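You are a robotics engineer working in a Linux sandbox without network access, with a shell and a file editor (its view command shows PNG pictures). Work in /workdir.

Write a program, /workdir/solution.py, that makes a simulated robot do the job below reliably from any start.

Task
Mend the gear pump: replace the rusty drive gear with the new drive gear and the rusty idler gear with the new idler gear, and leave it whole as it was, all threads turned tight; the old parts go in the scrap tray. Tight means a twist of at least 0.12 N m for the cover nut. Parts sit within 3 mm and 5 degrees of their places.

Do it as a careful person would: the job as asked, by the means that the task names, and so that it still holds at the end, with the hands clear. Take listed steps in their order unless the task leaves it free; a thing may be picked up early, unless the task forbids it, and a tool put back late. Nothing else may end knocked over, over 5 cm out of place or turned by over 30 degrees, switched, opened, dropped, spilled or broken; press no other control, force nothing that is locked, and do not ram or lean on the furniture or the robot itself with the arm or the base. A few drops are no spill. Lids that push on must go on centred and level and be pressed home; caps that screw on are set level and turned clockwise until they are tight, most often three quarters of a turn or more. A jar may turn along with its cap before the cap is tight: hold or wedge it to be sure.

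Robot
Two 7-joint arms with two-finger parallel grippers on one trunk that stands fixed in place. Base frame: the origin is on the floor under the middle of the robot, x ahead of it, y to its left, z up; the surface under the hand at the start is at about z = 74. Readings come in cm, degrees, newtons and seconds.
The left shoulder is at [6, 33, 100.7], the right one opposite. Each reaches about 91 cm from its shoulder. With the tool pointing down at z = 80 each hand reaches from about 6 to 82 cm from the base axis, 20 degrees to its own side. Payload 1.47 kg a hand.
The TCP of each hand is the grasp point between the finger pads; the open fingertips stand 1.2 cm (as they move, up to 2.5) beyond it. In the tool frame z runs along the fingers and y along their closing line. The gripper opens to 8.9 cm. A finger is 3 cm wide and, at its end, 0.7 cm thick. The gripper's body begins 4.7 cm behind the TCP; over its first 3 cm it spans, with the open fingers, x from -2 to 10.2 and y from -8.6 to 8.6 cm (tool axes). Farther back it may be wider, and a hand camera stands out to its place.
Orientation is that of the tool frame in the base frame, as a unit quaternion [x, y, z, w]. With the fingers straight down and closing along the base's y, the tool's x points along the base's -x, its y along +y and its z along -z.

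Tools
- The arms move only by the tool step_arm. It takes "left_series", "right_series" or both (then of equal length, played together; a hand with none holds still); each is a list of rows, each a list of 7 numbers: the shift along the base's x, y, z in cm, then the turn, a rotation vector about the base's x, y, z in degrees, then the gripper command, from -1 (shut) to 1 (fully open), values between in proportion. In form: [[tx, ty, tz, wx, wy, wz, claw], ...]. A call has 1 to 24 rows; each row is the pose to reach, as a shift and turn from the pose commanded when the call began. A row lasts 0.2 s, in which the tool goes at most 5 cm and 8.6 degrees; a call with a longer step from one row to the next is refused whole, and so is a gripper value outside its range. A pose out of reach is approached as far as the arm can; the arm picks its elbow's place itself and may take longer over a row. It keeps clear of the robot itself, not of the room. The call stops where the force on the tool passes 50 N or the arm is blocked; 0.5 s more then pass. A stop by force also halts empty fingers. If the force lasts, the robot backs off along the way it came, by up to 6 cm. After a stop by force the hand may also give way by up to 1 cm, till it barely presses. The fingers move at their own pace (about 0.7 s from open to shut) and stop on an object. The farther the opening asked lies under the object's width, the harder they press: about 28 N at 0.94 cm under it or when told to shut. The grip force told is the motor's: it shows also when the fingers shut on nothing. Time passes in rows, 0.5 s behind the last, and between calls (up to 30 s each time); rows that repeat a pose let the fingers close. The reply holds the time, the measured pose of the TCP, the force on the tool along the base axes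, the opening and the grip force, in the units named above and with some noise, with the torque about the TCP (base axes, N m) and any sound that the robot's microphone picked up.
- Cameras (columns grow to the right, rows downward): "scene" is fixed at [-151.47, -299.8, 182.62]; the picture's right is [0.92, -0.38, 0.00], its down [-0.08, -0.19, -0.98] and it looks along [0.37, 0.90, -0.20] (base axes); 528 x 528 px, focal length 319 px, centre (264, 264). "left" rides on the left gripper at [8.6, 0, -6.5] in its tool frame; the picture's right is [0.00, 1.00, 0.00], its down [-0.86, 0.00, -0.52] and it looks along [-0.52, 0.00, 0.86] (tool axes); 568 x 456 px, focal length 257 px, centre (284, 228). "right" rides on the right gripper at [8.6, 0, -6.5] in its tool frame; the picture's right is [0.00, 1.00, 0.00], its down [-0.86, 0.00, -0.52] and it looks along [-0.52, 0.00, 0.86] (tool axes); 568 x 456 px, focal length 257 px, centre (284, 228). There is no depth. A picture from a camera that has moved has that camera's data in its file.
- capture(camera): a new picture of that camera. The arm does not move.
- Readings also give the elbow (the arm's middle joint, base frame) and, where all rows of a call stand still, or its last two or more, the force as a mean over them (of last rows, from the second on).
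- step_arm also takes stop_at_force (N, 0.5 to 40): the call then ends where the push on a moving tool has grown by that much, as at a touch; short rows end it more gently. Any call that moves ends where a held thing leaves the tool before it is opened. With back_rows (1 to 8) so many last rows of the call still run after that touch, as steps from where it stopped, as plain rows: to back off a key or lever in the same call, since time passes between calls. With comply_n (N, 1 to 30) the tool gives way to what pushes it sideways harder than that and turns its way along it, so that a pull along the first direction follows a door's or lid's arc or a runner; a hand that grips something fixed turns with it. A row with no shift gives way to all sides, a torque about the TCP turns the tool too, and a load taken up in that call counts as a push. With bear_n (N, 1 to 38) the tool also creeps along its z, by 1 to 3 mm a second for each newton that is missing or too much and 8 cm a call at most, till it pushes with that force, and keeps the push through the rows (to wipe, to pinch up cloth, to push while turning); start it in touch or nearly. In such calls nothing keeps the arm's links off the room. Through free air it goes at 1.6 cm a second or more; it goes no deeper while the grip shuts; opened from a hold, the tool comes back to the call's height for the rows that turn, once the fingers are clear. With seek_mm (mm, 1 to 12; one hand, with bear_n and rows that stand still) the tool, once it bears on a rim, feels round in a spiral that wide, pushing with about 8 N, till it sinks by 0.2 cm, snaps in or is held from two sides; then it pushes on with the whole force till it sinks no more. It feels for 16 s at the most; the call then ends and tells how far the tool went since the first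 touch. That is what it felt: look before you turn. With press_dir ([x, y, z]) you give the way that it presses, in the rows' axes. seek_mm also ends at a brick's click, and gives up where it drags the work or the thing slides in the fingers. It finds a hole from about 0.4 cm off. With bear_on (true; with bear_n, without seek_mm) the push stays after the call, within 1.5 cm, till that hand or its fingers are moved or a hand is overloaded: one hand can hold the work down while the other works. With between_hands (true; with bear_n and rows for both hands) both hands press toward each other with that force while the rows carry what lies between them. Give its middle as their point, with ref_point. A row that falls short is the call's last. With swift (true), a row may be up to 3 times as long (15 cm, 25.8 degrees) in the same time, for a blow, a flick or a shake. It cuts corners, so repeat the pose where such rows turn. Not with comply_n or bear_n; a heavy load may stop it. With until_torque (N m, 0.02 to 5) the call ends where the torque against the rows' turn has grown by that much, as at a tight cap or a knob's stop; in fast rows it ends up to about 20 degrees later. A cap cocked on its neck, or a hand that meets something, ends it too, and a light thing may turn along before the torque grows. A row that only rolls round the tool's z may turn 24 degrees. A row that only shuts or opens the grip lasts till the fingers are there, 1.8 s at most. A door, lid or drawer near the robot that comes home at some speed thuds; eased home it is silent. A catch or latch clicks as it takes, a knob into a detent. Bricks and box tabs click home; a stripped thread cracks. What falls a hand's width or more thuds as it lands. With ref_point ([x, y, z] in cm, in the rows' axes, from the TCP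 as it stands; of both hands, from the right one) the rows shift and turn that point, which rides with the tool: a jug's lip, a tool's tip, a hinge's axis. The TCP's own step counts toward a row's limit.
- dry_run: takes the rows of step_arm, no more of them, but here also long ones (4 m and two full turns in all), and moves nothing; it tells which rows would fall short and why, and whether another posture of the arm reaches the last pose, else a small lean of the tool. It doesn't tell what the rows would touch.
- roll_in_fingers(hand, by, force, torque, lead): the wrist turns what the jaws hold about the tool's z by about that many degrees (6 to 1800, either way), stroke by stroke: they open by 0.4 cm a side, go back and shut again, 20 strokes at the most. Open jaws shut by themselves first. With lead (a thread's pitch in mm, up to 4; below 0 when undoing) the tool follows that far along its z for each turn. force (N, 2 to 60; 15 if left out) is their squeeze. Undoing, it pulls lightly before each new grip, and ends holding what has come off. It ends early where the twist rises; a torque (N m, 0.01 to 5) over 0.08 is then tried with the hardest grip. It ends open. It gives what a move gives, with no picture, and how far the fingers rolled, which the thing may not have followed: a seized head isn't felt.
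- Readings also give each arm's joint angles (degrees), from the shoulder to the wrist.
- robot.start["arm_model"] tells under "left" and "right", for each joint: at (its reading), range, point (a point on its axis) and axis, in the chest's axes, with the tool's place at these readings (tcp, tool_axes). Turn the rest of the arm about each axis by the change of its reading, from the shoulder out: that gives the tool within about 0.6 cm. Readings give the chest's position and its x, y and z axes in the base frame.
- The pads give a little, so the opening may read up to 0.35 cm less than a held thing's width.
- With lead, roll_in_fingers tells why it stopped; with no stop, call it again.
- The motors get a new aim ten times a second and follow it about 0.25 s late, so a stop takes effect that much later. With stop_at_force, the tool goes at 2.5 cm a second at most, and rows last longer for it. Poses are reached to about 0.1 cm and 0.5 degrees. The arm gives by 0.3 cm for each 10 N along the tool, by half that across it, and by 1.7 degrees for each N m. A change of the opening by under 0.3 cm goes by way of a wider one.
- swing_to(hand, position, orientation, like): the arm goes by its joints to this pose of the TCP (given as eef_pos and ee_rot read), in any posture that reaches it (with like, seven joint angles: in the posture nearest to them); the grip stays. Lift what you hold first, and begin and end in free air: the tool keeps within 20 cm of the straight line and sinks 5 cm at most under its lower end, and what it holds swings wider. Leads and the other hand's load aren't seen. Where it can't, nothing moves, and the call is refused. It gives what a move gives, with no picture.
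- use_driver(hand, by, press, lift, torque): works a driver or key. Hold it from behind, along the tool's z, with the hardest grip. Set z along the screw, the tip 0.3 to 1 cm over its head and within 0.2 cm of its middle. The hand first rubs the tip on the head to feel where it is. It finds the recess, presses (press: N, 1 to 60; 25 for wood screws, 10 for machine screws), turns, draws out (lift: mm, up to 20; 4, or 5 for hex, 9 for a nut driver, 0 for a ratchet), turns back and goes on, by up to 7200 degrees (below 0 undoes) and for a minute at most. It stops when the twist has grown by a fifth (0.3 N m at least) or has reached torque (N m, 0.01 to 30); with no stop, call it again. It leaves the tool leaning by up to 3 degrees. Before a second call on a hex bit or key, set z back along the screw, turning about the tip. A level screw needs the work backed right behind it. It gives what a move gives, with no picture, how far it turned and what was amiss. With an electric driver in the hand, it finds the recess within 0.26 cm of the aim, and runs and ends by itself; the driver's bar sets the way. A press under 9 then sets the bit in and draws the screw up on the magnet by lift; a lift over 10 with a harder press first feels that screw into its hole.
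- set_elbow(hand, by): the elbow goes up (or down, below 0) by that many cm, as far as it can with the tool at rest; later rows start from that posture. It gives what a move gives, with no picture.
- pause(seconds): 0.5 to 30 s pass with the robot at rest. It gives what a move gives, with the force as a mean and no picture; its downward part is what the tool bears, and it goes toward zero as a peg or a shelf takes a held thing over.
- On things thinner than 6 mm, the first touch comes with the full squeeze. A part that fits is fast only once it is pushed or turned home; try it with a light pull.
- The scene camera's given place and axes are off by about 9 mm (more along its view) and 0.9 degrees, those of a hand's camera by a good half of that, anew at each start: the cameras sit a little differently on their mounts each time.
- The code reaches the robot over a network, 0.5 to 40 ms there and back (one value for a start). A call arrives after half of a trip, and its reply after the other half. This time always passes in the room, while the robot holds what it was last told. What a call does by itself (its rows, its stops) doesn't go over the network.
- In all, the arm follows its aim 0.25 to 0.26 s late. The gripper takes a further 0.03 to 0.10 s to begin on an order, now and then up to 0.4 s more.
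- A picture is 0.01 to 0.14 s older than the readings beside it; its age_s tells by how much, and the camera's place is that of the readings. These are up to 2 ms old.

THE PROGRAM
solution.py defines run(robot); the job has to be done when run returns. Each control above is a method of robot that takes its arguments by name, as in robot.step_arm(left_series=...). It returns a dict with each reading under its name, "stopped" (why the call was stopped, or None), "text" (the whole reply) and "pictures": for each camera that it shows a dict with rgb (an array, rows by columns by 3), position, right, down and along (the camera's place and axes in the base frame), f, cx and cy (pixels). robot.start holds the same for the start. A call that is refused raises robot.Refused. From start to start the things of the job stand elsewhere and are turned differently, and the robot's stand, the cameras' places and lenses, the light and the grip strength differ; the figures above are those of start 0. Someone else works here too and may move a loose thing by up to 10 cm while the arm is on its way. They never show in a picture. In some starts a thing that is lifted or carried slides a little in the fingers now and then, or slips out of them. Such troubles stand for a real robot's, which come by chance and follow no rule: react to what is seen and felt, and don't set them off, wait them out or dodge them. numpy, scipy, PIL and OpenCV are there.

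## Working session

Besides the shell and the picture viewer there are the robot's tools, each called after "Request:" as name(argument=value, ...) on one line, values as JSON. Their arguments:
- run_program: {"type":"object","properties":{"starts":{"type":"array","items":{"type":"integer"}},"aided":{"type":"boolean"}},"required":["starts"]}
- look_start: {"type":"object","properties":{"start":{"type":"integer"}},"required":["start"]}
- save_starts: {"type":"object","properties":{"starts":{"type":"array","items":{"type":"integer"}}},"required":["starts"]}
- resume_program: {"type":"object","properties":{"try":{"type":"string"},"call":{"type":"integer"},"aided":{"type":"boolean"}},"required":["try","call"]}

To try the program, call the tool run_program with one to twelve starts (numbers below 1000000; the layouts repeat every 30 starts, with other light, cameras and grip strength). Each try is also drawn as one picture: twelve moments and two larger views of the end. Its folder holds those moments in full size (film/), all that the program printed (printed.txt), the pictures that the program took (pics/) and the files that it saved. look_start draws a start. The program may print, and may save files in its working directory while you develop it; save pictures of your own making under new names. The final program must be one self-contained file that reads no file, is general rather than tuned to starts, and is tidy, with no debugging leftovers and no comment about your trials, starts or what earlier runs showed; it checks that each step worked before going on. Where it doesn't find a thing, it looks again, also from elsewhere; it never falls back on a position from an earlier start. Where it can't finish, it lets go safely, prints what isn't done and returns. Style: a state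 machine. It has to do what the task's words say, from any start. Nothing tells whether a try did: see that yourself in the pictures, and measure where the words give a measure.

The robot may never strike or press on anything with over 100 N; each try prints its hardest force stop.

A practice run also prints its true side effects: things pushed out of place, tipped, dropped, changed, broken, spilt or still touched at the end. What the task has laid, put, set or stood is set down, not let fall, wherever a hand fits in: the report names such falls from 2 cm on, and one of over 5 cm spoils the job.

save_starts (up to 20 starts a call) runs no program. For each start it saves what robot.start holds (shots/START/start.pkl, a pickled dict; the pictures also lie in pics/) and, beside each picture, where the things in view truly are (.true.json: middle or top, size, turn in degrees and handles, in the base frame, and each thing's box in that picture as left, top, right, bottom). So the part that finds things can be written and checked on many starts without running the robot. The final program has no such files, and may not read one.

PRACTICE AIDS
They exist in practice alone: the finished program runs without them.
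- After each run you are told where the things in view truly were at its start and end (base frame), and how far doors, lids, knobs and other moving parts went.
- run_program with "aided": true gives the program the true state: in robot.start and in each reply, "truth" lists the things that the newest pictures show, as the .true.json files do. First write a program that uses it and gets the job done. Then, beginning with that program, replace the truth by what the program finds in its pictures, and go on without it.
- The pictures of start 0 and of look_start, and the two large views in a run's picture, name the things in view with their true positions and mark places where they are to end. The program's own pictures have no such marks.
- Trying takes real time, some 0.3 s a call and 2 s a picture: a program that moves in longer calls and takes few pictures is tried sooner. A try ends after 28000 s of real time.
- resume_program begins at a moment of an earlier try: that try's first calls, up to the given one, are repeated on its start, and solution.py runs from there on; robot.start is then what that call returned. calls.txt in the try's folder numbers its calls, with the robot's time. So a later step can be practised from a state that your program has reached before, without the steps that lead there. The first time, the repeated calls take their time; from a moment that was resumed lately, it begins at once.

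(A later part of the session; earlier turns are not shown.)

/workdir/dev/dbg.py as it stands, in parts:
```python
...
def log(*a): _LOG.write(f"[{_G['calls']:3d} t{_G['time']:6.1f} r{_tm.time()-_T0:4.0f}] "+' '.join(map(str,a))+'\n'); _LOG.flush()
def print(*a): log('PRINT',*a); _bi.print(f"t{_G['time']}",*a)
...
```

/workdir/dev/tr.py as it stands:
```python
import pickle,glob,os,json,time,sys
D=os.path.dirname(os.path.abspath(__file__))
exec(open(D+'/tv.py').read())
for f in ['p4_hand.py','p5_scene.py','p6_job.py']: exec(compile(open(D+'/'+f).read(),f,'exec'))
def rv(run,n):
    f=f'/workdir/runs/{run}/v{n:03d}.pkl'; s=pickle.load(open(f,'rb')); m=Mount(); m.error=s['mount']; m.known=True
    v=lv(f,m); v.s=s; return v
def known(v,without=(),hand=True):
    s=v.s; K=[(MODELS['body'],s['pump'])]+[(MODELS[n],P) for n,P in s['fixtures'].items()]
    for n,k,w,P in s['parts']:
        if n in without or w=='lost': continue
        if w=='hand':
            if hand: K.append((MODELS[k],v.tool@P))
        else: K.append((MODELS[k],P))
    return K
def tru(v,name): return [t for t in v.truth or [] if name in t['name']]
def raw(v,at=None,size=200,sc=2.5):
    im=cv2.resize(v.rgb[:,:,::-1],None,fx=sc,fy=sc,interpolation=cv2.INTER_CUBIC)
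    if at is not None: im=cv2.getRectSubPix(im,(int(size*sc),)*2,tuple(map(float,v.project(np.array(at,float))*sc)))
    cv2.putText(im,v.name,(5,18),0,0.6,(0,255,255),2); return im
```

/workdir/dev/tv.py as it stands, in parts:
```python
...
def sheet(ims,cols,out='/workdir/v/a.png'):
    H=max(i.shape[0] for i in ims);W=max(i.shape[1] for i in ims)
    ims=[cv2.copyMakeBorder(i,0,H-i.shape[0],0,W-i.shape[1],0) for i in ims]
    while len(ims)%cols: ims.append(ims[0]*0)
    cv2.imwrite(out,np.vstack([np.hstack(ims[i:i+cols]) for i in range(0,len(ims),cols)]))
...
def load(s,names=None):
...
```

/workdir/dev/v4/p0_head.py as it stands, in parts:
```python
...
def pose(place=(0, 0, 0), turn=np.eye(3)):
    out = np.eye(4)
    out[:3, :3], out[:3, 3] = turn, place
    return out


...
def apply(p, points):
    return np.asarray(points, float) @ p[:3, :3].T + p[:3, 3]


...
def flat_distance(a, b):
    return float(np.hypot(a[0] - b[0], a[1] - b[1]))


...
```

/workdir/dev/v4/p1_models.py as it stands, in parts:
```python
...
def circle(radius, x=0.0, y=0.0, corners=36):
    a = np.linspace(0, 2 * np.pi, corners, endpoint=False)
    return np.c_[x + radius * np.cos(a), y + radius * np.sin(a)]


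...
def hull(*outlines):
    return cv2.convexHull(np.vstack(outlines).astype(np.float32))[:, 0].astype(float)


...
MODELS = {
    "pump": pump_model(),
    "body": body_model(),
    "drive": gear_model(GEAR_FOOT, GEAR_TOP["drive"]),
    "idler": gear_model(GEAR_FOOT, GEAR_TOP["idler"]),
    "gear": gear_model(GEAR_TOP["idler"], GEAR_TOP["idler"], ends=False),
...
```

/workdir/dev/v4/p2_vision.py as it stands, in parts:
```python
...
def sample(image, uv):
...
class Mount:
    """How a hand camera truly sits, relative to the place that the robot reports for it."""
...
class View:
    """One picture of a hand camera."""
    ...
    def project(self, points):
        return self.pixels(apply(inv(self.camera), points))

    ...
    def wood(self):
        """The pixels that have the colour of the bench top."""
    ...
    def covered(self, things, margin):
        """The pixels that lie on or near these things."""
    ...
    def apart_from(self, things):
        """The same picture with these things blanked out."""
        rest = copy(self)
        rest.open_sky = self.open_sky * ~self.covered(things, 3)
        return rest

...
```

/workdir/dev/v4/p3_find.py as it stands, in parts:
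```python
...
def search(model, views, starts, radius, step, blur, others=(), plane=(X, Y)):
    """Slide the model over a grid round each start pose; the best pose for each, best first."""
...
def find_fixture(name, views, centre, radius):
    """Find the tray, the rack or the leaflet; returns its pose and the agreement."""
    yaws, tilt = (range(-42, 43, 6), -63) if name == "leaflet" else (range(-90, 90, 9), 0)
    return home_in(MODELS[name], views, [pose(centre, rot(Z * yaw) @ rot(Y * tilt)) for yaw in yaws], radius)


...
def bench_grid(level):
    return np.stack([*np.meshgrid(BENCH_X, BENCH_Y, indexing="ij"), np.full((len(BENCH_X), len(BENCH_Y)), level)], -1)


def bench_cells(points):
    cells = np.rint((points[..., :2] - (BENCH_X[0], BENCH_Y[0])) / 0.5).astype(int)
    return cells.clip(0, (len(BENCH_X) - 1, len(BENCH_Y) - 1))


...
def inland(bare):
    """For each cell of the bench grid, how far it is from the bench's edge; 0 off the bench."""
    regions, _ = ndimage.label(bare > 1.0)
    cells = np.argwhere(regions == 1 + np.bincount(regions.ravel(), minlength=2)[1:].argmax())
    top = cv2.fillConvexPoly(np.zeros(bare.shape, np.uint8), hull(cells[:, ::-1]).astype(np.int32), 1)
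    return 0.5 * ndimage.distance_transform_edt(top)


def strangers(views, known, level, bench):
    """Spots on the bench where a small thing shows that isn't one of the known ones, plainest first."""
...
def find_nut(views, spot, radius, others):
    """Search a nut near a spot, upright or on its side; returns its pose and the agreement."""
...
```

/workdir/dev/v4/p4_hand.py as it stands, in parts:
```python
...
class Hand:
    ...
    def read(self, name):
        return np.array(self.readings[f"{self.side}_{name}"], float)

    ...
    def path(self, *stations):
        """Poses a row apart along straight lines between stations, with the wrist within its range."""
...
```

View /workdir/v/a.png

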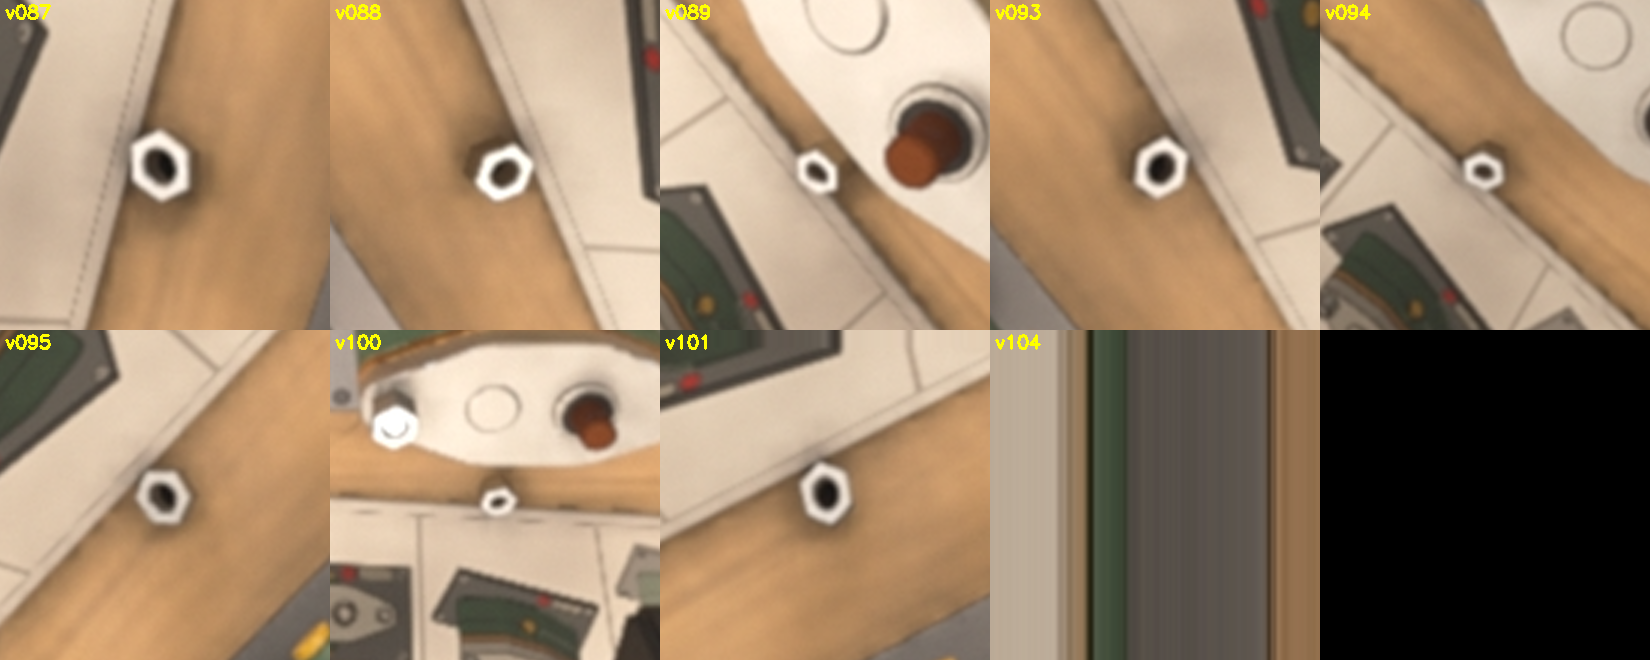

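```bash
cd /workdir/dev; cat > t61.py <<'E'
exec(open('/workdir/dev/tr.py').read())
import re
# episodes: (run, part name, kind, [view numbers of successive examines], truth)
E=[]
for d in sorted(glob.glob('/workdir/runs/01[6-9]_*'))+sorted(glob.glob('/workdir/runs/02*')):
    run=os.path.basename(d); cur=None
    if not os.path.exists(d+'/log.txt'): continue
    for l in open(d+'/log.txt'):
        m=re.search(r'STATE (\w+) (.*?)( rss.*)?$',l)
        if m:
            cur=None
            if m[1]=='hunt': cur={'run':run,'name':m[2].strip(),'views':[],'ex':[]}; E.append(cur)
        m=re.search(r'LOOK (\d+)',l)
        if m and cur: cur['views'].append(int(m[1]))
        m=re.search(r'EXAMINE \[(.*?)\] ([\d.]+) (\w+)',l)
        if m and cur: cur['ex'].append(([float(x) for x in m[1].split()],float(m[2]),m[3]=='True',cur['views'][-3:]))
for e in E:
    T=[]
    for n in e['views']:
        s=pickle.load(open(f"/workdir/runs/{e['run']}/v{n:03d}.pkl",'rb'))
        for t in s['truth'] or []:
            if t['name']==e['name'] and 'centre' in t:
                twin=[P for nm,k,w,P in s['parts'] if nm==e['name'] and w not in('lost','hand')]
                if not any(flat_distance(P[:3,3],t['centre'])<1 for P in twin): T.append(t)
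    e['true']=T[-1] if T else None
    e['last']=[P for nm,k,w,P in s['parts'] if nm==e['name'] and w=='lost'][0]
    t=e['true']
    print(e['run'],e['name'],len(e['ex']),e['ex'] and e['ex'][-1][2],t and (t['centre'],t['tilt'],'d=%.0f'%flat_distance(t['centre'],e['last'][:3,3])))
pickle.dump(E,open('/workdir/dev/eps.pkl','wb'))
E
python3 -c "__file__='/workdir/dev/t61.py'; exec(open(__file__).read())"
```

```text
016_start15 new idler gear 1 True ([41.4, 41.3, 76.0], 90, 'd=0')
016_start18 new idler gear 1 True ([38.4, -1.2, 76.0], 90, 'd=0')
016_start18 cover nut 2 True ([60.4, 30.2, 74.7], 0, 'd=10')
016_start18 cover nut 7 True None
016_start2 new idler gear 1 True ([57.9, 44.3, 76.0], 90, 'd=0')
016_start22 new idler gear 1 True ([35.5, -6.8, 76.0], 90, 'd=1')
016_start7 new idler gear 1 True ([61.0, 34.9, 76.0], 90, 'd=1')
016_start7 wear plate 1 True ([37.3, -5.4, 74.4], 0, 'd=6')
016_start7 wear plate 1 True ([56.0, -1.4, 80.9], 0, 'd=0')
017_start0 cover nut 1 True ([60.2, 25.9, 74.7], 0, 'd=0')
017_start1 new idler gear 1 True ([65.5, 32.2, 76.0], 90, 'd=1')
017_start1 new idler gear 1 True ([56.5, 32.0, 76.0], 90, 'd=1')
017_start10 new drive gear 1 True ([34.4, 17.4, 76.0], 90, 'd=1')
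017_start10 new drive gear 1 True ([59.7, 21.4, 76.0], 90, 'd=1')
017_start10 cover nut 2 True ([58.8, 30.6, 74.7], 0, 'd=5')
017_start11 wear plate 1 True ([50.9, 21.9, 74.4], 180, 'd=9')
017_start11 wear plate 1 True ([41.2, 22.5, 74.4], 180, 'd=10')
017_start11 pump cover 1 True ([41.2, 3.2, 75.0], 0, 'd=7')
017_start19 new idler gear 1 True ([51.9, 39.5, 76.0], 90, 'd=0')
017_start2 rusty idler gear 1 True ([36.6, -15.6, 76.4], 65, 'd=3')
017_start2 new idler gear 1 True ([60.5, 8.9, 76.0], 90, 'd=1')
017_start2 cover nut 2 True ([51.6, 31.8, 74.7], 0, 'd=8')
017_start23 new idler gear 1 True ([40.9, -2.6, 76.0], 90, 'd=0')
017_start23 new idler gear 1 True ([56.4, 32.8, 76.0], 90, 'd=1')
017_start28 new idler gear 2 True ([27.0, -0.2, 76.5], 126, 'd=7')
017_start28 new idler gear 1 True ([62.5, 33.7, 76.0], 90, 'd=1')
017_start28 new idler gear 2 True ([66.9, 29.9, 76.0], 65, 'd=6')
017_start28 new idler gear 3 True ([65.6, 4.7, 76.3], 66, 'd=17')
017_start28 new idler gear 1 True ([65.6, 4.7, 76.3], 66, 'd=45')
017_start28 new idler gear 1 True ([65.6, 4.7, 76.3], 66, 'd=45')
018_start12 cover nut 1 True ([72.2, 3.6, 74.7], 0, 'd=15')
018_start13 cover nut 2 True ([55.0, 19.1, 74.7], 0, 'd=7')
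018_start13 cover nut 2 True ([52.8, 23.8, 74.7], 0, 'd=5')
018_start13 cover nut 2 True ([52.1, 29.3, 74.7], 0, 'd=5')
018_start13 wear plate 1 True ([37.9, 0.6, 75.1], 6, 'd=2')
018_start13 rusty drive gear 2 True ([59.1, -5.8, 76.1], 90, 'd=16')
018_start13 rusty drive gear 2 True ([56.5, -5.0, 76.1], 90, 'd=3')
018_start13 rusty idler gear 8 False ([38.0, -16.3, 76.4], 66, 'd=8')
018_start13 rusty idler gear 9 False ([38.0, -16.3, 76.4], 66, 'd=8')
018_start13 new drive gear 2 True ([61.1, -10.8, 76.1], 90, 'd=11')
018_start13 new drive gear 2 True ([59.5, 2.1, 76.5], 66, 'd=10')
018_start13 new drive gear 1 True ([61.9, 38.8, 76.0], 90, 'd=1')
018_start13 new idler gear 2 True ([26.8, 3.0, 76.1], 90, 'd=10')
018_start13 new idler gear 1 True ([25.0, 0.0, 76.0], 65, 'd=4')
018_start13 new idler gear 2 True ([25.1, 19.1, 76.0], 65, 'd=19')
018_start13 wear plate 1 True ([32.8, 0.2, 74.4], 0, 'd=13')
018_start14 cover nut 1 True ([51.0, 14.3, 84.6], 0, 'd=0')
018_start14 rusty drive gear 2 True ([34.4, -6.1, 76.1], 90, 'd=10')
018_start14 cover nut 1 True ([61.9, 24.4, 74.7], 0, 'd=0')
018_start14 cover nut 1 True ([61.6, 21.6, 74.8], 90, 'd=2')
018_start16 pump cover 1 True ([47.0, 25.0, 75.8], 16, 'd=2')
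018_start16 rusty idler gear 1 True ([37.3, -11.2, 76.5], 126, 'd=3')
018_start16 rusty idler gear 1 True ([39.7, -10.2, 76.5], 126, 'd=2')
018_start16 new idler gear 1 False ([17.3, -3.5, 75.7], 72, 'd=22')
018_start16 new idler gear 4 True ([17.4, -3.6, 75.6], 73, 'd=21')
018_start17 cover nut 1 True ([68.7, 21.0, 74.8], 90, 'd=14')
018_start18 cover nut 5 False ([61.5, 9.7, 74.7], 180, 'd=11')
018_start18 cover nut 6 False ([61.5, 9.7, 74.7], 180, 'd=11')
018_start18 cover nut 5 False ([61.5, 9.7, 74.7], 180, 'd=11')
018_start18 cover nut 5 False ([61.5, 9.7, 74.7], 180, 'd=11')
018_start18 cover nut 1 True ([61.5, 9.7, 74.7], 180, 'd=11')
018_start7 wear plate 1 True ([56.0, -1.6, 83.3], 11, 'd=0')
018_start7 wear plate 1 True ([52.8, 16.0, 74.4], 0, 'd=1')
018_start9 cover nut 1 True ([60.7, 18.4, 74.7], 0, 'd=0')
018_start9 wear plate 1 True ([55.0, 21.2, 74.4], 0, 'd=6')
018_start9 wear plate 1 True ([47.5, 33.4, 74.4], 0, 'd=2')
018_start9 rusty drive gear 2 True ([47.6, -2.7, 76.1], 90, 'd=13')
018_start9 rusty drive gear 4 True ([56.2, -14.6, 76.3], 106, 'd=8')
```

```bash
cd /workdir/dev; cat > t62.py <<'E'
exec(open('/workdir/dev/tr.py').read())
import base64,zlib
E=pickle.load(open('/workdir/dev/eps.pkl','rb'))
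def bench_of(run):
    f=sorted(glob.glob(f'/workdir/runs/{run}/s*.b64'))[0]
    d=pickle.loads(zlib.decompress(base64.b64decode(open(f).read()))); return inland(d['bare']/10)
def never_bare(views,known,level,bench):
    grid=bench_grid(level); free=(bench>0).astype(np.uint8)
    for model,where in known:
        low=apply(where,model.corners)
        cv2.fillConvexPoly(free,hull(bench_cells(low)[:,::-1]).astype(np.int32),0)
    bare=np.zeros(free.shape); seen=np.zeros(free.shape)
    for v in views:
        uv=v.project(grid); bare+=sample(v.wood.astype(np.float32),uv)>0.5
        seen+=sample(((v.open_sky>0)&~v.covered(known,0)).astype(np.float32),uv)>0.5
    odd=(free>0)&(bare==0)
    return odd,seen
ims=[]
for e in E:
    if not e['true'] or e['name'] in('wear plate','pump cover') or e['run'][:3]=='016': continue
    t=np.array(e['true']['centre']); 
    if flat_distance(t,e['last'][:3,3])<4: continue
    V=[rv(e['run'],n) for n in e['views'][:3]]; K=known(V[-1]); B=bench_of(e['run']); lv_=V[0].s['level']
    S=strangers(V,K,lv_,B); r=[i for i,s in enumerate(S) if flat_distance(s,t)<2.5]
    odd,seen=never_bare(V,K,lv_,B); c=bench_cells(t)
    print(e['run'],e['name'],t,'strangers',len(S),'rank',r,'odd near',odd[c[0]-2:c[0]+3,c[1]-2:c[1]+3].sum(),'seen',seen[tuple(c)])
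    im=np.dstack([odd*255*(seen>0),odd*255*(seen>1),odd*120+(B>0)*40]).astype(np.uint8); im=cv2.resize(im,None,fx=2,fy=2,interpolation=0); cv2.circle(im,(int(c[1]*2),int(c[0]*2)),9,(0,255,0),1); ims.append(im)
sheet(ims[:24],4)
E
python3 -c "__file__='/workdir/dev/t62.py'; exec(open(__file__).read())"
```

```text
017_start10 cover nut [58.8 30.6 74.7] strangers 3 rank [0] odd near 2 seen 3.0
017_start2 cover nut [51.6 31.8 74.7] strangers 7 rank [0] odd near 4 seen 3.0
017_start28 new idler gear [27.  -0.2 76.5] strangers 3 rank [0] odd near 16 seen 3.0
017_start28 new idler gear [66.9 29.9 76. ] strangers 2 rank [0] odd near 14 seen 3.0
017_start28 new idler gear [65.6  4.7 76.3] strangers 2 rank [] odd near 0 seen 0.0
017_start28 new idler gear [65.6  4.7 76.3] strangers 3 rank [] odd near 0 seen 0.0
017_start28 new idler gear [65.6  4.7 76.3] strangers 5 rank [] odd near 0 seen 0.0
018_start12 cover nut [72.2  3.6 74.7] strangers 3 rank [0] odd near 6 seen 3.0
018_start13 cover nut [55.  19.1 74.7] strangers 4 rank [0] odd near 4 seen 3.0
018_start13 cover nut [52.8 23.8 74.7] strangers 7 rank [0] odd near 4 seen 3.0
018_start13 cover nut [52.1 29.3 74.7] strangers 7 rank [0] odd near 4 seen 3.0
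018_start13 rusty drive gear [59.1 -5.8 76.1] strangers 2 rank [1] odd near 16 seen 3.0
018_start13 rusty idler gear [ 38.  -16.3  76.4] strangers 2 rank [] odd near 0 seen 0.0
018_start13 rusty idler gear [ 38.  -16.3  76.4] strangers 3 rank [] odd near 0 seen 0.0
018_start13 new drive gear [ 61.1 -10.8  76.1] strangers 2 rank [0] odd near 17 seen 3.0
018_start13 new drive gear [59.5  2.1 76.5] strangers 2 rank [0] odd near 19 seen 3.0
018_start13 new idler gear [26.8  3.  76.1] strangers 1 rank [0] odd near 11 seen 3.0
018_start13 new idler gear [25.  0. 76.] strangers 7 rank [0] odd near 14 seen 3.0
018_start13 new idler gear [25.1 19.1 76. ] strangers 1 rank [0] odd near 12 seen 2.0
018_start14 rusty drive gear [34.4 -6.1 76.1] strangers 11 rank [0] odd near 16 seen 3.0
018_start16 new idler gear [17.3 -3.5 75.7] strangers 3 rank [] odd near 0 seen 2.0
018_start16 new idler gear [17.4 -3.6 75.6] strangers 2 rank [] odd near 0 seen 2.0
018_start17 cover nut [68.7 21.  74.8] strangers 0 rank [] odd near 14 seen 0.0
018_start18 cover nut [61.5  9.7 74.7] strangers 1 rank [] odd near 0 seen 0.0
018_start18 cover nut [61.5  9.7 74.7] strangers 1 rank [] odd near 0 seen 0.0
018_start18 cover nut [61.5  9.7 74.7] strangers 1 rank [] odd near 0 seen 0.0
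018_start18 cover nut [61.5  9.7 74.7] strangers 1 rank [] odd near 0 seen 0.0
018_start18 cover nut [61.5  9.7 74.7] strangers 2 rank [] odd near 0 seen 0.0
018_start9 rusty drive gear [47.6 -2.7 76.1] strangers 1 rank [0] odd near 13 seen 2.0
018_start9 rusty drive gear [ 56.2 -14.6  76.3] strangers 2 rank [] odd near 5 seen 0.0
```

View /workdir/v/a.png

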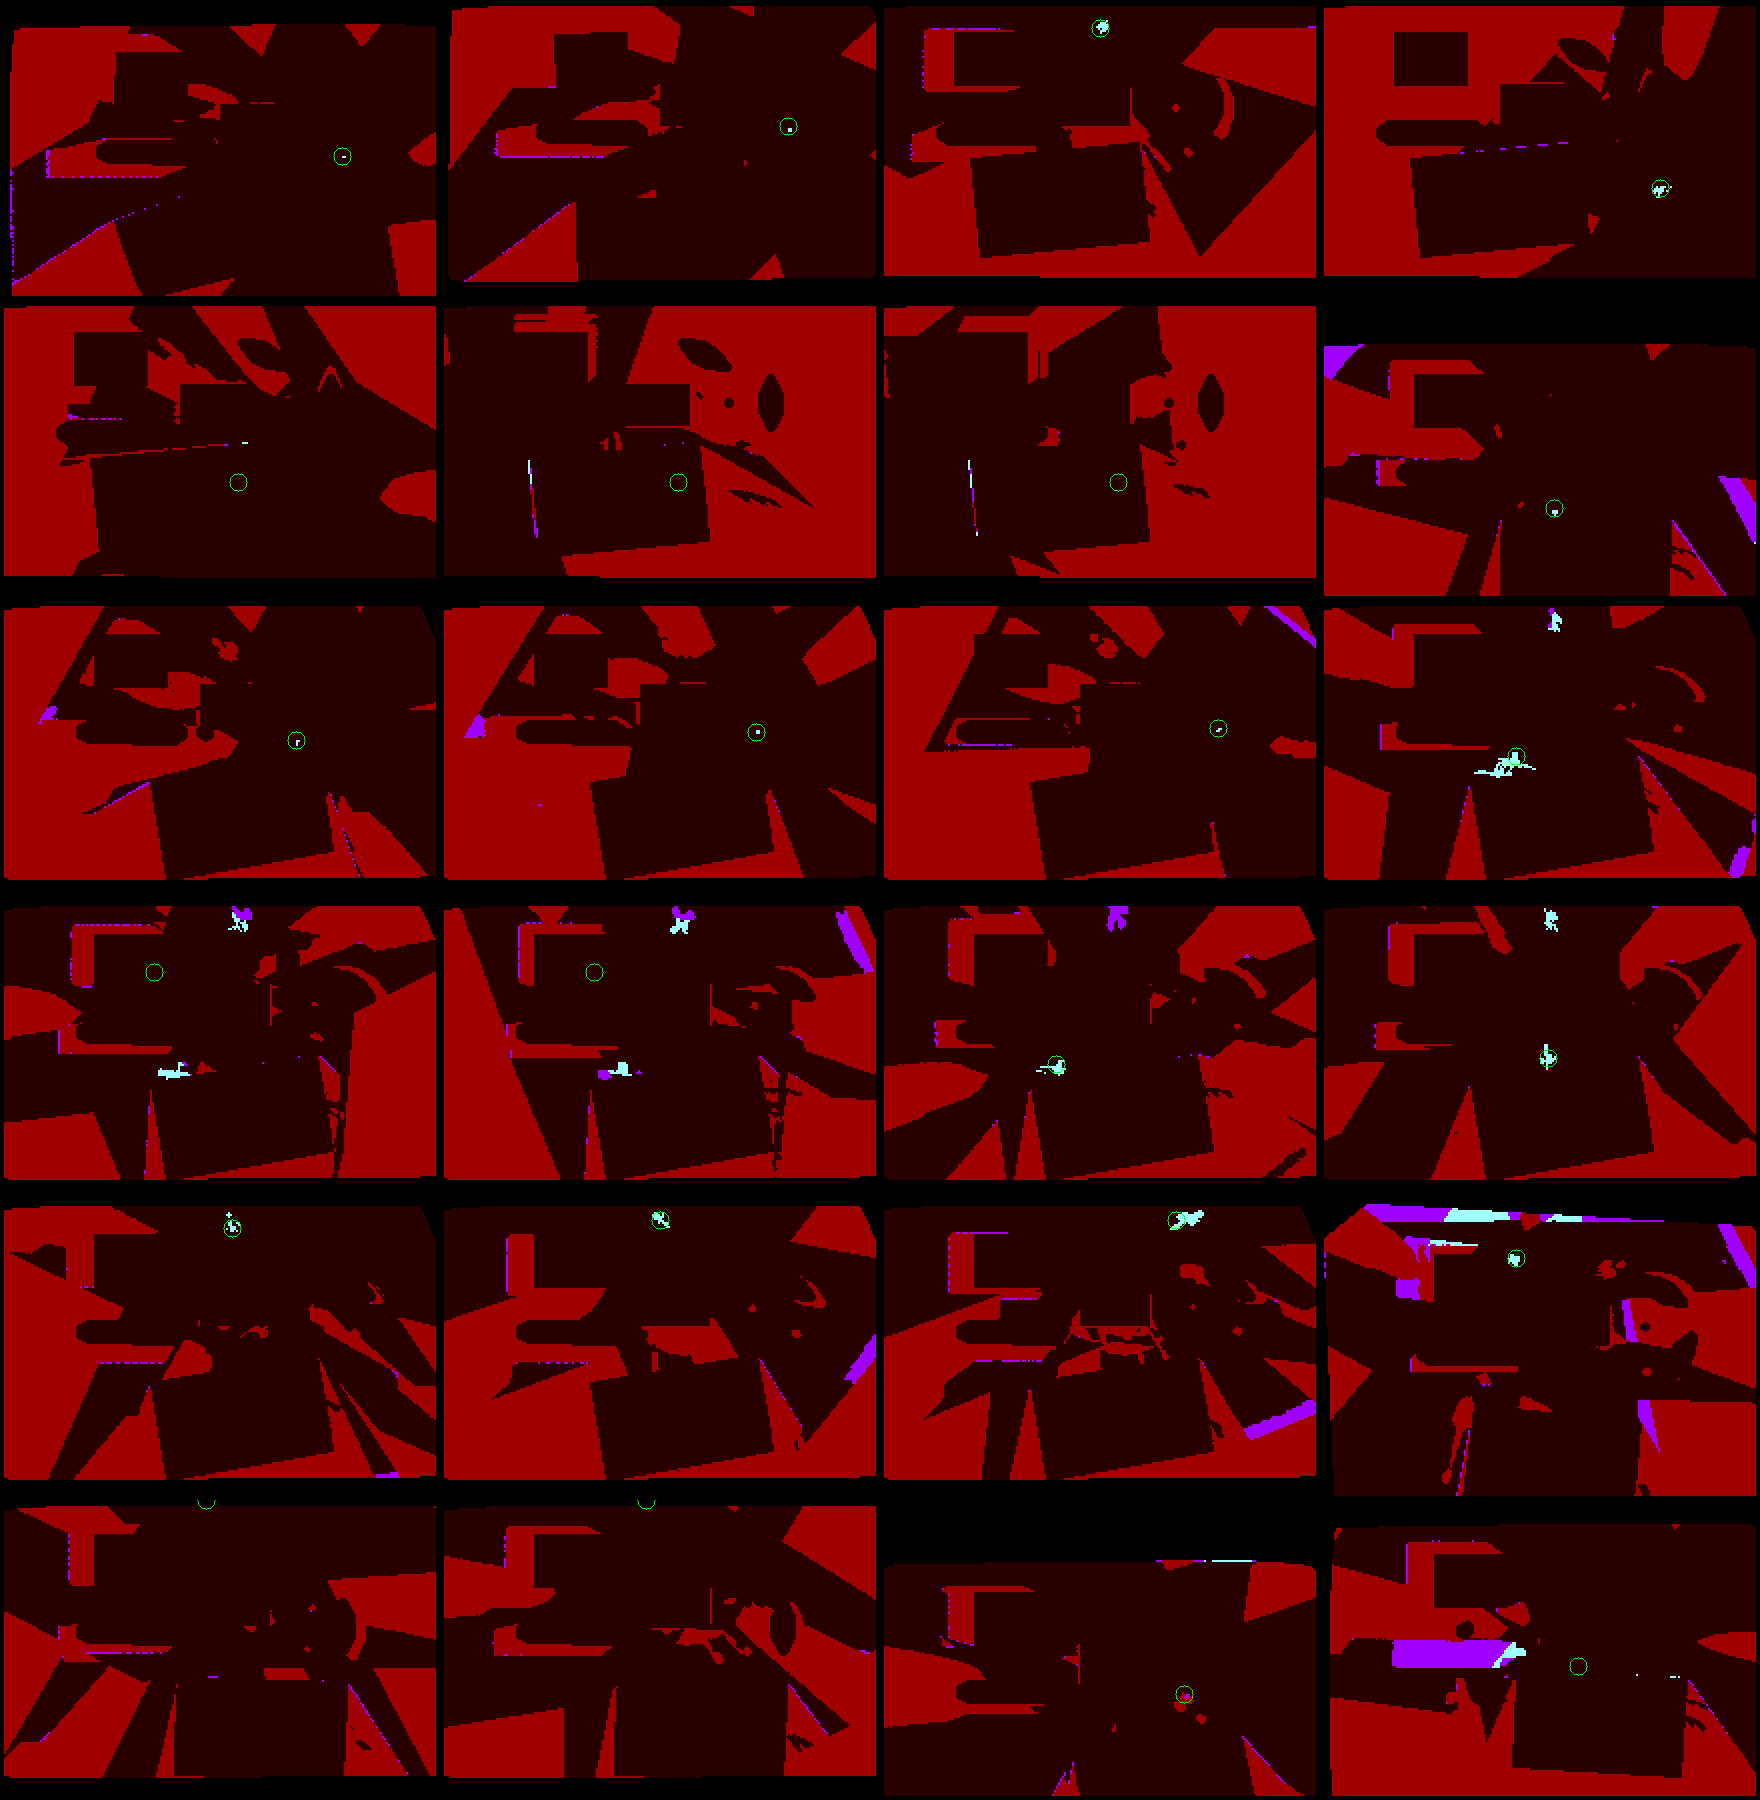

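```bash
cd /workdir/runs; for d in 016* 017* 018*; do echo -n "$d "; grep -E "FIND_FIXTURE|CALIBRATE" $d/log.txt | sed -e 's/^\[[^]]*\] *//; s/FIND_FIXTURE//; s/mount.*//; s/ [0-9.]*s$//' | tail -n +2 | head -4 | tr -s ' ' | tr '\n' ' ' | sed 's/CALIBRATE//'; echo; done | cut -c1-260; python3 - <<'E'
import pickle
s=pickle.load(open('/workdir/runs/018_start18/v100.pkl','rb'))
for t in s['truth']: print({k:v for k,v in t.items() if k!='box'})
E
```

```text
016_start10  [51. 8.55 74.08] [ 0. -0. 0.] score 0.72   tray [ 39.53 -17.24 74.08] [ 0. -0. -0.9] 0.61  rack [ 57.89 -17.34 74.08] [-0. -0. -0.1] 0.68  leaflet [68.09 -6.8 74.08] [ 10.6 -62.4 17.4] 0.54 
016_start15  [55.97 8.47 74.08] [ 0. -0. -0.1] score 0.73   tray [ 44.45 -17.45 74.08] [ 0. -0. 1.1] 0.68  rack [ 62.81 -17.56 74.08] [-0. 0. 0.1] 0.66  leaflet [78.62 14.27 74.1 ] [ 3.5 -62.9 5.8] 0.60 
016_start18  [50.97 8.49 74.09] [-0. -0. -0.1] score 0.71   tray [ 39.93 -17.4 74.08] [ 0. -0. 0.2] 0.61  rack [62.69 5.49 74.09] [-0. -0. -3.7] 0.30  leaflet [63.02 15.34 74.08] [ -1.9 -63. -3.2] 0.57 
016_start2  [46. 8.54 74.08] [-0. -0. -0.] score 0.72   tray [ 34.52 -17.44 74.08] [-0. -0. 1.9] 0.65  rack [ 52.89 -17.34 74.08] [-0. -0. -0.] 0.62  leaflet [69.61 0.17 74.07] [ 0.3 -63. 0.5] 0.58 
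016_start22  [50.92 -1.47 74.09] [ 0. -0. -0.] score 0.73   tray [ 39.06 -27.42 74.08] [ 0. -0. 1.6] 0.70  rack [ 57.79 -27.45 74.08] [-0. -0. -0.2] 0.68  leaflet [75.49 12.18 74.09] [ -1.1 -63. -1.8] 0.60 
016_start28  [46.01 -1.45 74.07] [ 0. -0. 0.1] score 0.72   tray [ 34.59 -27.25 74.08] [ 0. -0. -0.7] 0.63  rack [ 52.9 -27.26 74.06] [-0. -0. -0.2] 0.65  leaflet [ 57.5 -11.35 74.06] [ 3.2 -62.9 5.3] 0.52 
016_start5  [50.98 13.47 74.09] [-0. -0. -0.1] score 0.75   tray [ 40.02 -12.47 74.09] [0. 0. 0.] 0.64  rack [ 57.88 -12.54 74.09] [-0. 0. -0.2] 0.70  leaflet [72.83 3.53 74.08] [ -2.2 -63. -3.6] 0.65 
016_start7  [55.98 -1.46 74.11] [ 0. -0. 0.] score 0.74   tray [ 43.68 -27.35 74.1 ] [-0. -0. -2.8] 0.63  rack [ 62.81 -27.33 74.1 ] [-0. 0. -0.1] 0.68  leaflet [71.05 -7.1 74.11] [ 3.5 -62.9 5.7] 0.59 
017_start0  [50.96 3.5 74.12] [ 0. -0. -0.1] score 0.73   tray [ 39.64 -22.42 74.11] [ 0. 0. -0.1] 0.61  rack [ 57.78 -22.5 74.12] [-0. -0. -0.2] 0.68  leaflet [72.22 2.15 74.12] [ 0.1 -63. 0.2] 0.56 
017_start1  [61.03 18.52 74.05] [ 0. -0. 0.1] score 0.74   tray [49.73 -7.37 74.03] [0. 0. 1.8] 0.63  rack [67.94 -7.42 74.05] [-0. -0. -0.1] 0.68  leaflet [84.58 11.08 74.05] [ 1.2 -63. 1.9] 0.58 
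017_start10  [51. 8.55 74.1 ] [ 0. -0. -0.] score 0.72   tray [ 39.53 -17.25 74.1 ] [ 0. -0. -0.9] 0.59  rack [ 57.84 -17.34 74.1 ] [-0. -0. -0.1] 0.69  leaflet [68.02 -6.78 74.09] [ 10.6 -62.4 17.2] 0.53 
017_start11  [56.02 3.54 74.16] [ 0. -0. -0.2] score 0.69   tray [ 44.77 -22.36 74.16] [ 0. 0. -0.1] 0.60  rack [ 62.9 -22.31 74.16] [-0. -0. -0.1] 0.64  leaflet [77.06 6.31 74.16] [ 6.4 -62.8 10.4] 0.57 
017_start18  [50.97 8.49 74.09] [-0. -0. -0.1] score 0.72   tray [ 39.95 -17.39 74.08] [ 0. -0. -0.] 0.61  rack [62.7 5.47 74.08] [-0. -0. -3.7] 0.29  leaflet [63.06 15.37 74.08] [ -1.9 -63. -3.1] 0.58 
017_start19  [56.01 3.5 74.05] [ 0. -0. -0.1] score 0.71   tray [ 44.6 -22.48 74.04] [ 0. -0. 2.7] 0.67  rack [ 62.98 -22.42 74.04] [-0. -0. 0.] 0.67  leaflet [79.64 12.56 74.04] [ -1.4 -63. -2.4] 0.55 
017_start2  [46.01 8.53 74.12] [-0. -0. 0.1] score 0.73   tray [ 34.5 -17.42 74.11] [-0. 0. 1.8] 0.60  rack [ 52.84 -17.35 74.11] [-0. -0. -0.4] 0.57  leaflet [69.57 0.21 74.11] [ 0.2 -63. 0.3] 0.57 
017_start23  [50.95 8.57 74.12] [ 0. -0. -0.] score 0.72   tray [ 39.9 -17.29 74.11] [ 0. 0. -0.1] 0.58  rack [ 57.73 -17.29 74.11] [-0. -0. -0.1] 0.66  leaflet [62.83 23.18 74.13] [ -5.3 -62.8 -8.6] 0.56 
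017_start28  [46. -1.47 74.06] [ 0. -0. -0.] score 0.73   tray [ 34.56 -27.21 74.07] [ 0. -0. -0.9] 0.64  rack [ 52.88 -27.27 74.05] [-0. -0. -0.2] 0.66  leaflet [ 57.5 -11.38 74.06] [ 3.2 -62.9 5.2] 0.53 
017_start3  [50.98 8.46 74.06] [ 0. -0. 0.] score 0.74   tray [ 40. -17.46 74.07] [ 0. 0. -0.1] 0.66  rack [ 57.87 -17.47 74.06] [-0. -0. -0.1] 0.71  leaflet [70.84 8.14 74.05] [ -3.6 -62.9 -5.9] 0.61 
017_start6  [46. 13.54 74.08] [ 0. -0. -0.1] score 0.74   tray [ 34.94 -12.37 74.08] [-0. 0. -0.] 0.56  rack [ 52.9 -12.35 74.08] [-0. -0. 0.] 0.67  leaflet [66.64 7.02 74.08] [ 7.4 -62.7 12.1] 0.58 
017_start9  [60.98 8.49 74.11] [ 0. -0. -0.1] score 0.70   tray [ 49.79 -17.43 74.09] [ 0. 0. -0.] 0.61  rack [ 67.91 -17.46 74.1 ] [-0. -0. -0.2] 0.62  leaflet [73.99 7.53 74.1 ] [ -2.5 -63. -4.2] 0.56 
018_start12  [56.01 3.51 74.06] [ 0. -0. -0.1] score 0.73   tray [ 44.8 -22.36 74.05] [ 0. 0. -0.1] 0.64  rack [ 62.94 -22.42 74.06] [-0. -0. -0.2] 0.69  leaflet [74.41 11.28 74.05] [ -0.2 -63. -0.3] 0.57 
018_start13  [45.99 3.56 74.2 ] [ 0. -0. -0.1] score 0.74   tray [ 34.93 -22.4 74.19] [-0. 0. 0.] 0.66  rack [ 52.81 -22.36 74.2 ] [-0. -0. -0.2] 0.64  leaflet [61.96 3.26 74.19] [ 5.4 -62.8 8.7] 0.57 
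018_start14  [50.99 8.55 74.08] [ 0. -0. 0.] score 0.76   tray [ 39.98 -17.28 74.07] [ 0. -0. -0.4] 0.54  rack [ 57.87 -17.26 74.07] [-0. -0. -0.1] 0.68  leaflet [73.31 4.33 74.08] [ -3.5 -62.9 -5.7] 0.53 
018_start16  [46. 3.52 74.11] [ 0. -0. 0.1] score 0.74   tray [ 35.02 -22.37 74.12] [ 0. -0. 0.1] 0.56  rack [ 52.84 -22.3 74.11] [-0. 0. -0.1] 0.67  leaflet [64.62 10.47 74.11] [ -1.3 -63. -2.2] 0.56 
018_start17  [60.95 3.5 74.12] [ 0. -0. -0.1] score 0.73   tray [ 49.61 -22.38 74.11] [ 0. 0. -0.2] 0.58  rack [ 67.7 -22.45 74.12] [-0. -0. -0.1] 0.62  leaflet [81.73 14.11 74.12] [ 4.6 -62.9 7.6] 0.57 
018_start18  [50.98 8.5 74.08] [-0. -0. 0.1] score 0.72   tray [ 39.92 -17.38 74.07] [ 0. -0. 0.] 0.61  rack [62.69 5.43 74.08] [-0. -0. -3.7] 0.30  leaflet [63.03 15.34 74.07] [ -1.9 -63. -3.1] 0.57 
018_start7  [55.99 -1.46 74.06] [-0. -0. 0.1] score 0.73   tray [ 43.68 -27.35 74.05] [ 0. -0. -2.8] 0.66  rack [ 62.84 -27.34 74.06] [-0. 0. -0.1] 0.68  leaflet [71.06 -7.09 74.06] [ 3.5 -62.9 5.8] 0.60 
018_start9  [61. 8.51 74.1 ] [ 0. -0. -0.] score 0.69   tray [ 49.76 -17.43 74.09] [0. 0. 0.] 0.58  rack [ 67.89 -17.43 74.1 ] [-0. -0. -0.1] 0.62  leaflet [73.98 7.51 74.09] [ -2.6 -63. -4.2] 0.56 
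{'name': 'new drive gear', 'centre': [52.3, -18.9, 78.7], 'size': [4.1, 4.1, 9.5], 'yaw': 111.0, 'tilt': 0, 'foot_top_z': [74.0, 83.5]}
{'name': 'new idler gear', 'centre': [67.1, -16.1, 76.1], 'size': [4.1, 4.1, 6.8], 'yaw': 92.0, 'tilt': 90, 'foot_top_z': [73.4, 78.7]}
{'name': 'wear plate', 'centre': [51.0, 8.5, 80.9], 'size': [14.2, 5.6, 0.8], 'yaw': -90.0, 'tilt': 0, 'foot_top_z': [80.5, 81.3]}
{'name': 'pump cover', 'centre': [51.0, 8.5, 82.4], 'size': [14.2, 5.6, 2.1], 'yaw': -90.0, 'tilt': 0, 'foot_top_z': [81.3, 83.4]}
{'name': 'cover nut', 'centre': [61.5, 9.7, 74.7], 'size': [1.7, 2.0, 1.5], 'yaw': -44.0, 'tilt': 180, 'foot_top_z': [74.0, 75.5]}
{'name': 'cover nut', 'centre': [51.0, 2.7, 83.7], 'size': [1.7, 2.0, 1.5], 'yaw': -90.0, 'tilt': 0, 'foot_top_z': [82.9, 84.4]}
{'name': 'rusty drive gear', 'centre': [51.0, 10.3, 80.3], 'size': [4.1, 4.1, 9.5], 'yaw': -90.0, 'tilt': 0, 'foot_top_z': [75.6, 85.1]}
{'name': 'scrap', 'top': [40.0, -17.5, 74.4], 'size': [17.4, 12.4], 'yaw': -90.0}
{'name': 'scrap tray', 'centre': [40.0, -17.5, 75.7], 'size': [18.0, 13.0, 3.5], 'yaw': -90.0, 'tilt': 0, 'foot_top_z': [74.0, 77.5]}
{'name': 'leaflet', 'centre': [72.6, 14.9, 87.3], 'size': [42.0, 19.3, 26.5], 'yaw': -94.0, 'tilt': 0, 'foot_top_z': [74.0, 100.5]}
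```

```bash
cd /workdir; ls shots | head -50 | tr '\n' ' '; ls runs/018_start18 | head -8;  ls runs/018_start18/pics | head -5; cd dev; cat > t63.py <<'E'
exec(open('/workdir/dev/tr.py').read())
for run in ['018_start18','017_start23','018_start13','017_start2','017_start28','018_start7']:
    a,b=rv(run,1),rv(run,6); z=rv(run,14); st=run.split('start')[1]
    ms={}
    for n in range(11,60):
        try: v=rv(run,n)
        except Exception: break
        ms[v.hand]=v.mount
    ms.setdefault('right',rv(run,7).mount)
    import base64,zlib
    d=pickle.loads(zlib.decompress(base64.b64decode(open(sorted(glob.glob(f'/workdir/runs/{run}/s*.b64'))[0]).read())))
    ms={s:Mount() for s in('left','right')}
    for s,h in zip(('left','right'),d['hands']): ms[s].error=h['error']; ms[s].known=True
    a.mount=ms[a.hand]; b.mount=ms[b.hand]; V=[b,a]
    f=f'/workdir/shots/{st}/start.pkl'
    if os.path.exists(f):
        S=pickle.load(open(f,'rb')); V+=[View(S['pictures'][s],ms[s],8.9) for s in('left','right')]
    pump=d['pump']; K=[(MODELS['body'],pump)]; out=[]
    for name, offset in (("leaflet", 22 * X),("tray", -5 * Y), ("rack", -5 * Y)):
        t=time.time(); P,s=find_fixture(name,[v.apart_from(K) for v in V],pump[:3,3]+offset,36); K.append((MODELS[name],P))
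        out.append(f"{name} {P[:2,3].round(1)} {s:.2f} (was {d['fixtures'][name][:2,3].round(1)}) {time.time()-t:.0f}s")
    print(run,len(V),*out)
E
python3 -c "__file__='/workdir/dev/t63.py'; exec(open(__file__).read())"
```

```text
0 1 10 11 12 13 14 15 16 17 18 19 2 20 21 22 23 24 25 26 27 28 29 3 4 5 6 7 8 9 calls.txt
film
film.png
log.txt
pics
printed.txt
s0086_unscrew.b64
s0112_set_aside.b64
000_left.json
000_left.png
000_right.json
000_right.png
000_scene.json
018_start18 4 leaflet [63.  15.3] 0.57 (was [63.  15.3]) 4s tray [ 39.9 -17.4] 0.61 (was [ 39.9 -17.4]) 3s rack [ 57.8 -17.5] 0.59 (was [62.8  5.4]) 3s
017_start23 4 leaflet [62.9 23.3] 0.56 (was [62.8 23.2]) 4s tray [ 39.9 -17.3] 0.59 (was [ 39.9 -17.3]) 3s rack [ 57.7 -17.3] 0.66 (was [ 57.9 -17.3]) 3s
018_start13 4 leaflet [62.   3.2] 0.56 (was [62.   3.3]) 3s tray [ 35.  -22.4] 0.65 (was [ 35.  -22.4]) 3s rack [ 52.8 -22.4] 0.65 (was [ 52.9 -22.3]) 2s
017_start2 4 leaflet [69.6  0.2] 0.57 (was [69.6  0.2]) 3s tray [ 34.5 -17.4] 0.64 (was [ 34.6 -17.4]) 3s rack [ 52.8 -17.3] 0.58 (was [ 53.  -17.3]) 3s
017_start28 4 leaflet [ 57.5 -11.4] 0.52 (was [ 57.5 -11.4]) 4s tray [ 34.6 -27.2] 0.64 (was [ 34.6 -27.2]) 3s rack [ 52.9 -27.3] 0.65 (was [ 53.  -27.3]) 2s
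018_start7 4 leaflet [71.1 -7.1] 0.61 (was [71.1 -7.1]) 3s tray [ 43.7 -27.3] 0.66 (was [ 43.7 -27.3]) 3s rack [ 62.8 -27.3] 0.68 (was [ 63.  -27.3]) 3s
```

```bash
cd /workdir/dev; cat > t64.py <<'E'
exec(open('/workdir/dev/t62.py').read().split("ims=[]")[0])
ims=[]
for run,sets,t in [('018_start18',[(87,88,89),(93,94,95),range(99,105)],(61.5,9.7,74.7))]:
  for ns in sets:
    V=[rv(run,n) for n in ns]; V[-1].s['fixtures']['rack']=pose((57.8,-17.5,74.08)); K=known(V[-1]); B=bench_of(run); lv_=V[0].s['level']; t=np.array(t)
    S=strangers(V,K,lv_,B); print([s[:2] for s in S])
    odd,seen=never_bare(V,K,lv_,B); c=bench_cells(t); print(odd[c[0]-2:c[0]+3,c[1]-2:c[1]+3].sum(),seen[tuple(c)])
    im=np.dstack([odd*255*(seen>0),odd*255*(seen>1),odd*120+(B>0)*40]).astype(np.uint8); im=cv2.resize(im,None,fx=2,fy=2,interpolation=0); cv2.circle(im,(int(c[1]*2),int(c[0]*2)),9,(0,255,0),1); ims.append(im)
    print(find_nut(V[:3],np.array([61,10,lv_]),2.5,K)[1])
E
python3 -c "__file__='/workdir/dev/t64.py'; exec(open(__file__).read())"; cd ../runs; cat 01[678]*/log.txt | grep FIND_NUT | python3 -c "
import sys,re
import numpy as np
T=[];F=[]
for l in sys.stdin:
    m=re.search(r'FIND_NUT \[(.*?)\] \[(.*?)\] ([\d.]+) TRUE (.*)',l); p=np.array(m[1].split(),float); tr=[np.array(eval(x)) for x in re.findall(r'\[[^]]*\]',m[4])]
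    (T if any(np.linalg.norm(p-t)<1.3 for t in tr) else F).append((float(m[3]),p.round(1).tolist()))
print(sorted(s for s,_ in T)); print(sorted(F)[-12:])"
```

```text
[array([61.5,  9.5]), array([ 66. , -13.5])]
7 3.0
0.5360398915172899
[array([61.5,  9.5])]
11 3.0
0.4601259672844127
[array([61., 10.]), array([ 65.5, -14. ]), array([91.5, -6.5]), array([85.5, -9.5]), array([ 91.5, -11.5])]
9 4.0
0.49276114336489657
[0.25, 0.53, 0.54, 0.56, 0.59, 0.61, 0.61, 0.61, 0.61, 0.62, 0.62, 0.62, 0.63, 0.64, 0.65, 0.67, 0.67]
[(0.34, [54.0, 15.6, 74.9]), (0.34, [54.4, 13.0, 75.9]), (0.35, [46.1, 14.0, 74.9]), (0.35, [54.4, 13.6, 75.9]), (0.36, [54.0, 15.6, 74.9]), (0.36, [54.4, 14.4, 75.9]), (0.36, [57.7, -5.4, 74.9]), (0.37, [53.9, 15.6, 74.9]), (0.47, [60.9, 9.0, 76.0]), (0.56, [51.3, 13.2, 74.9]), (0.57, [51.0, 14.0, 75.9]), (0.69, [57.4, 4.3, 74.9])]
```

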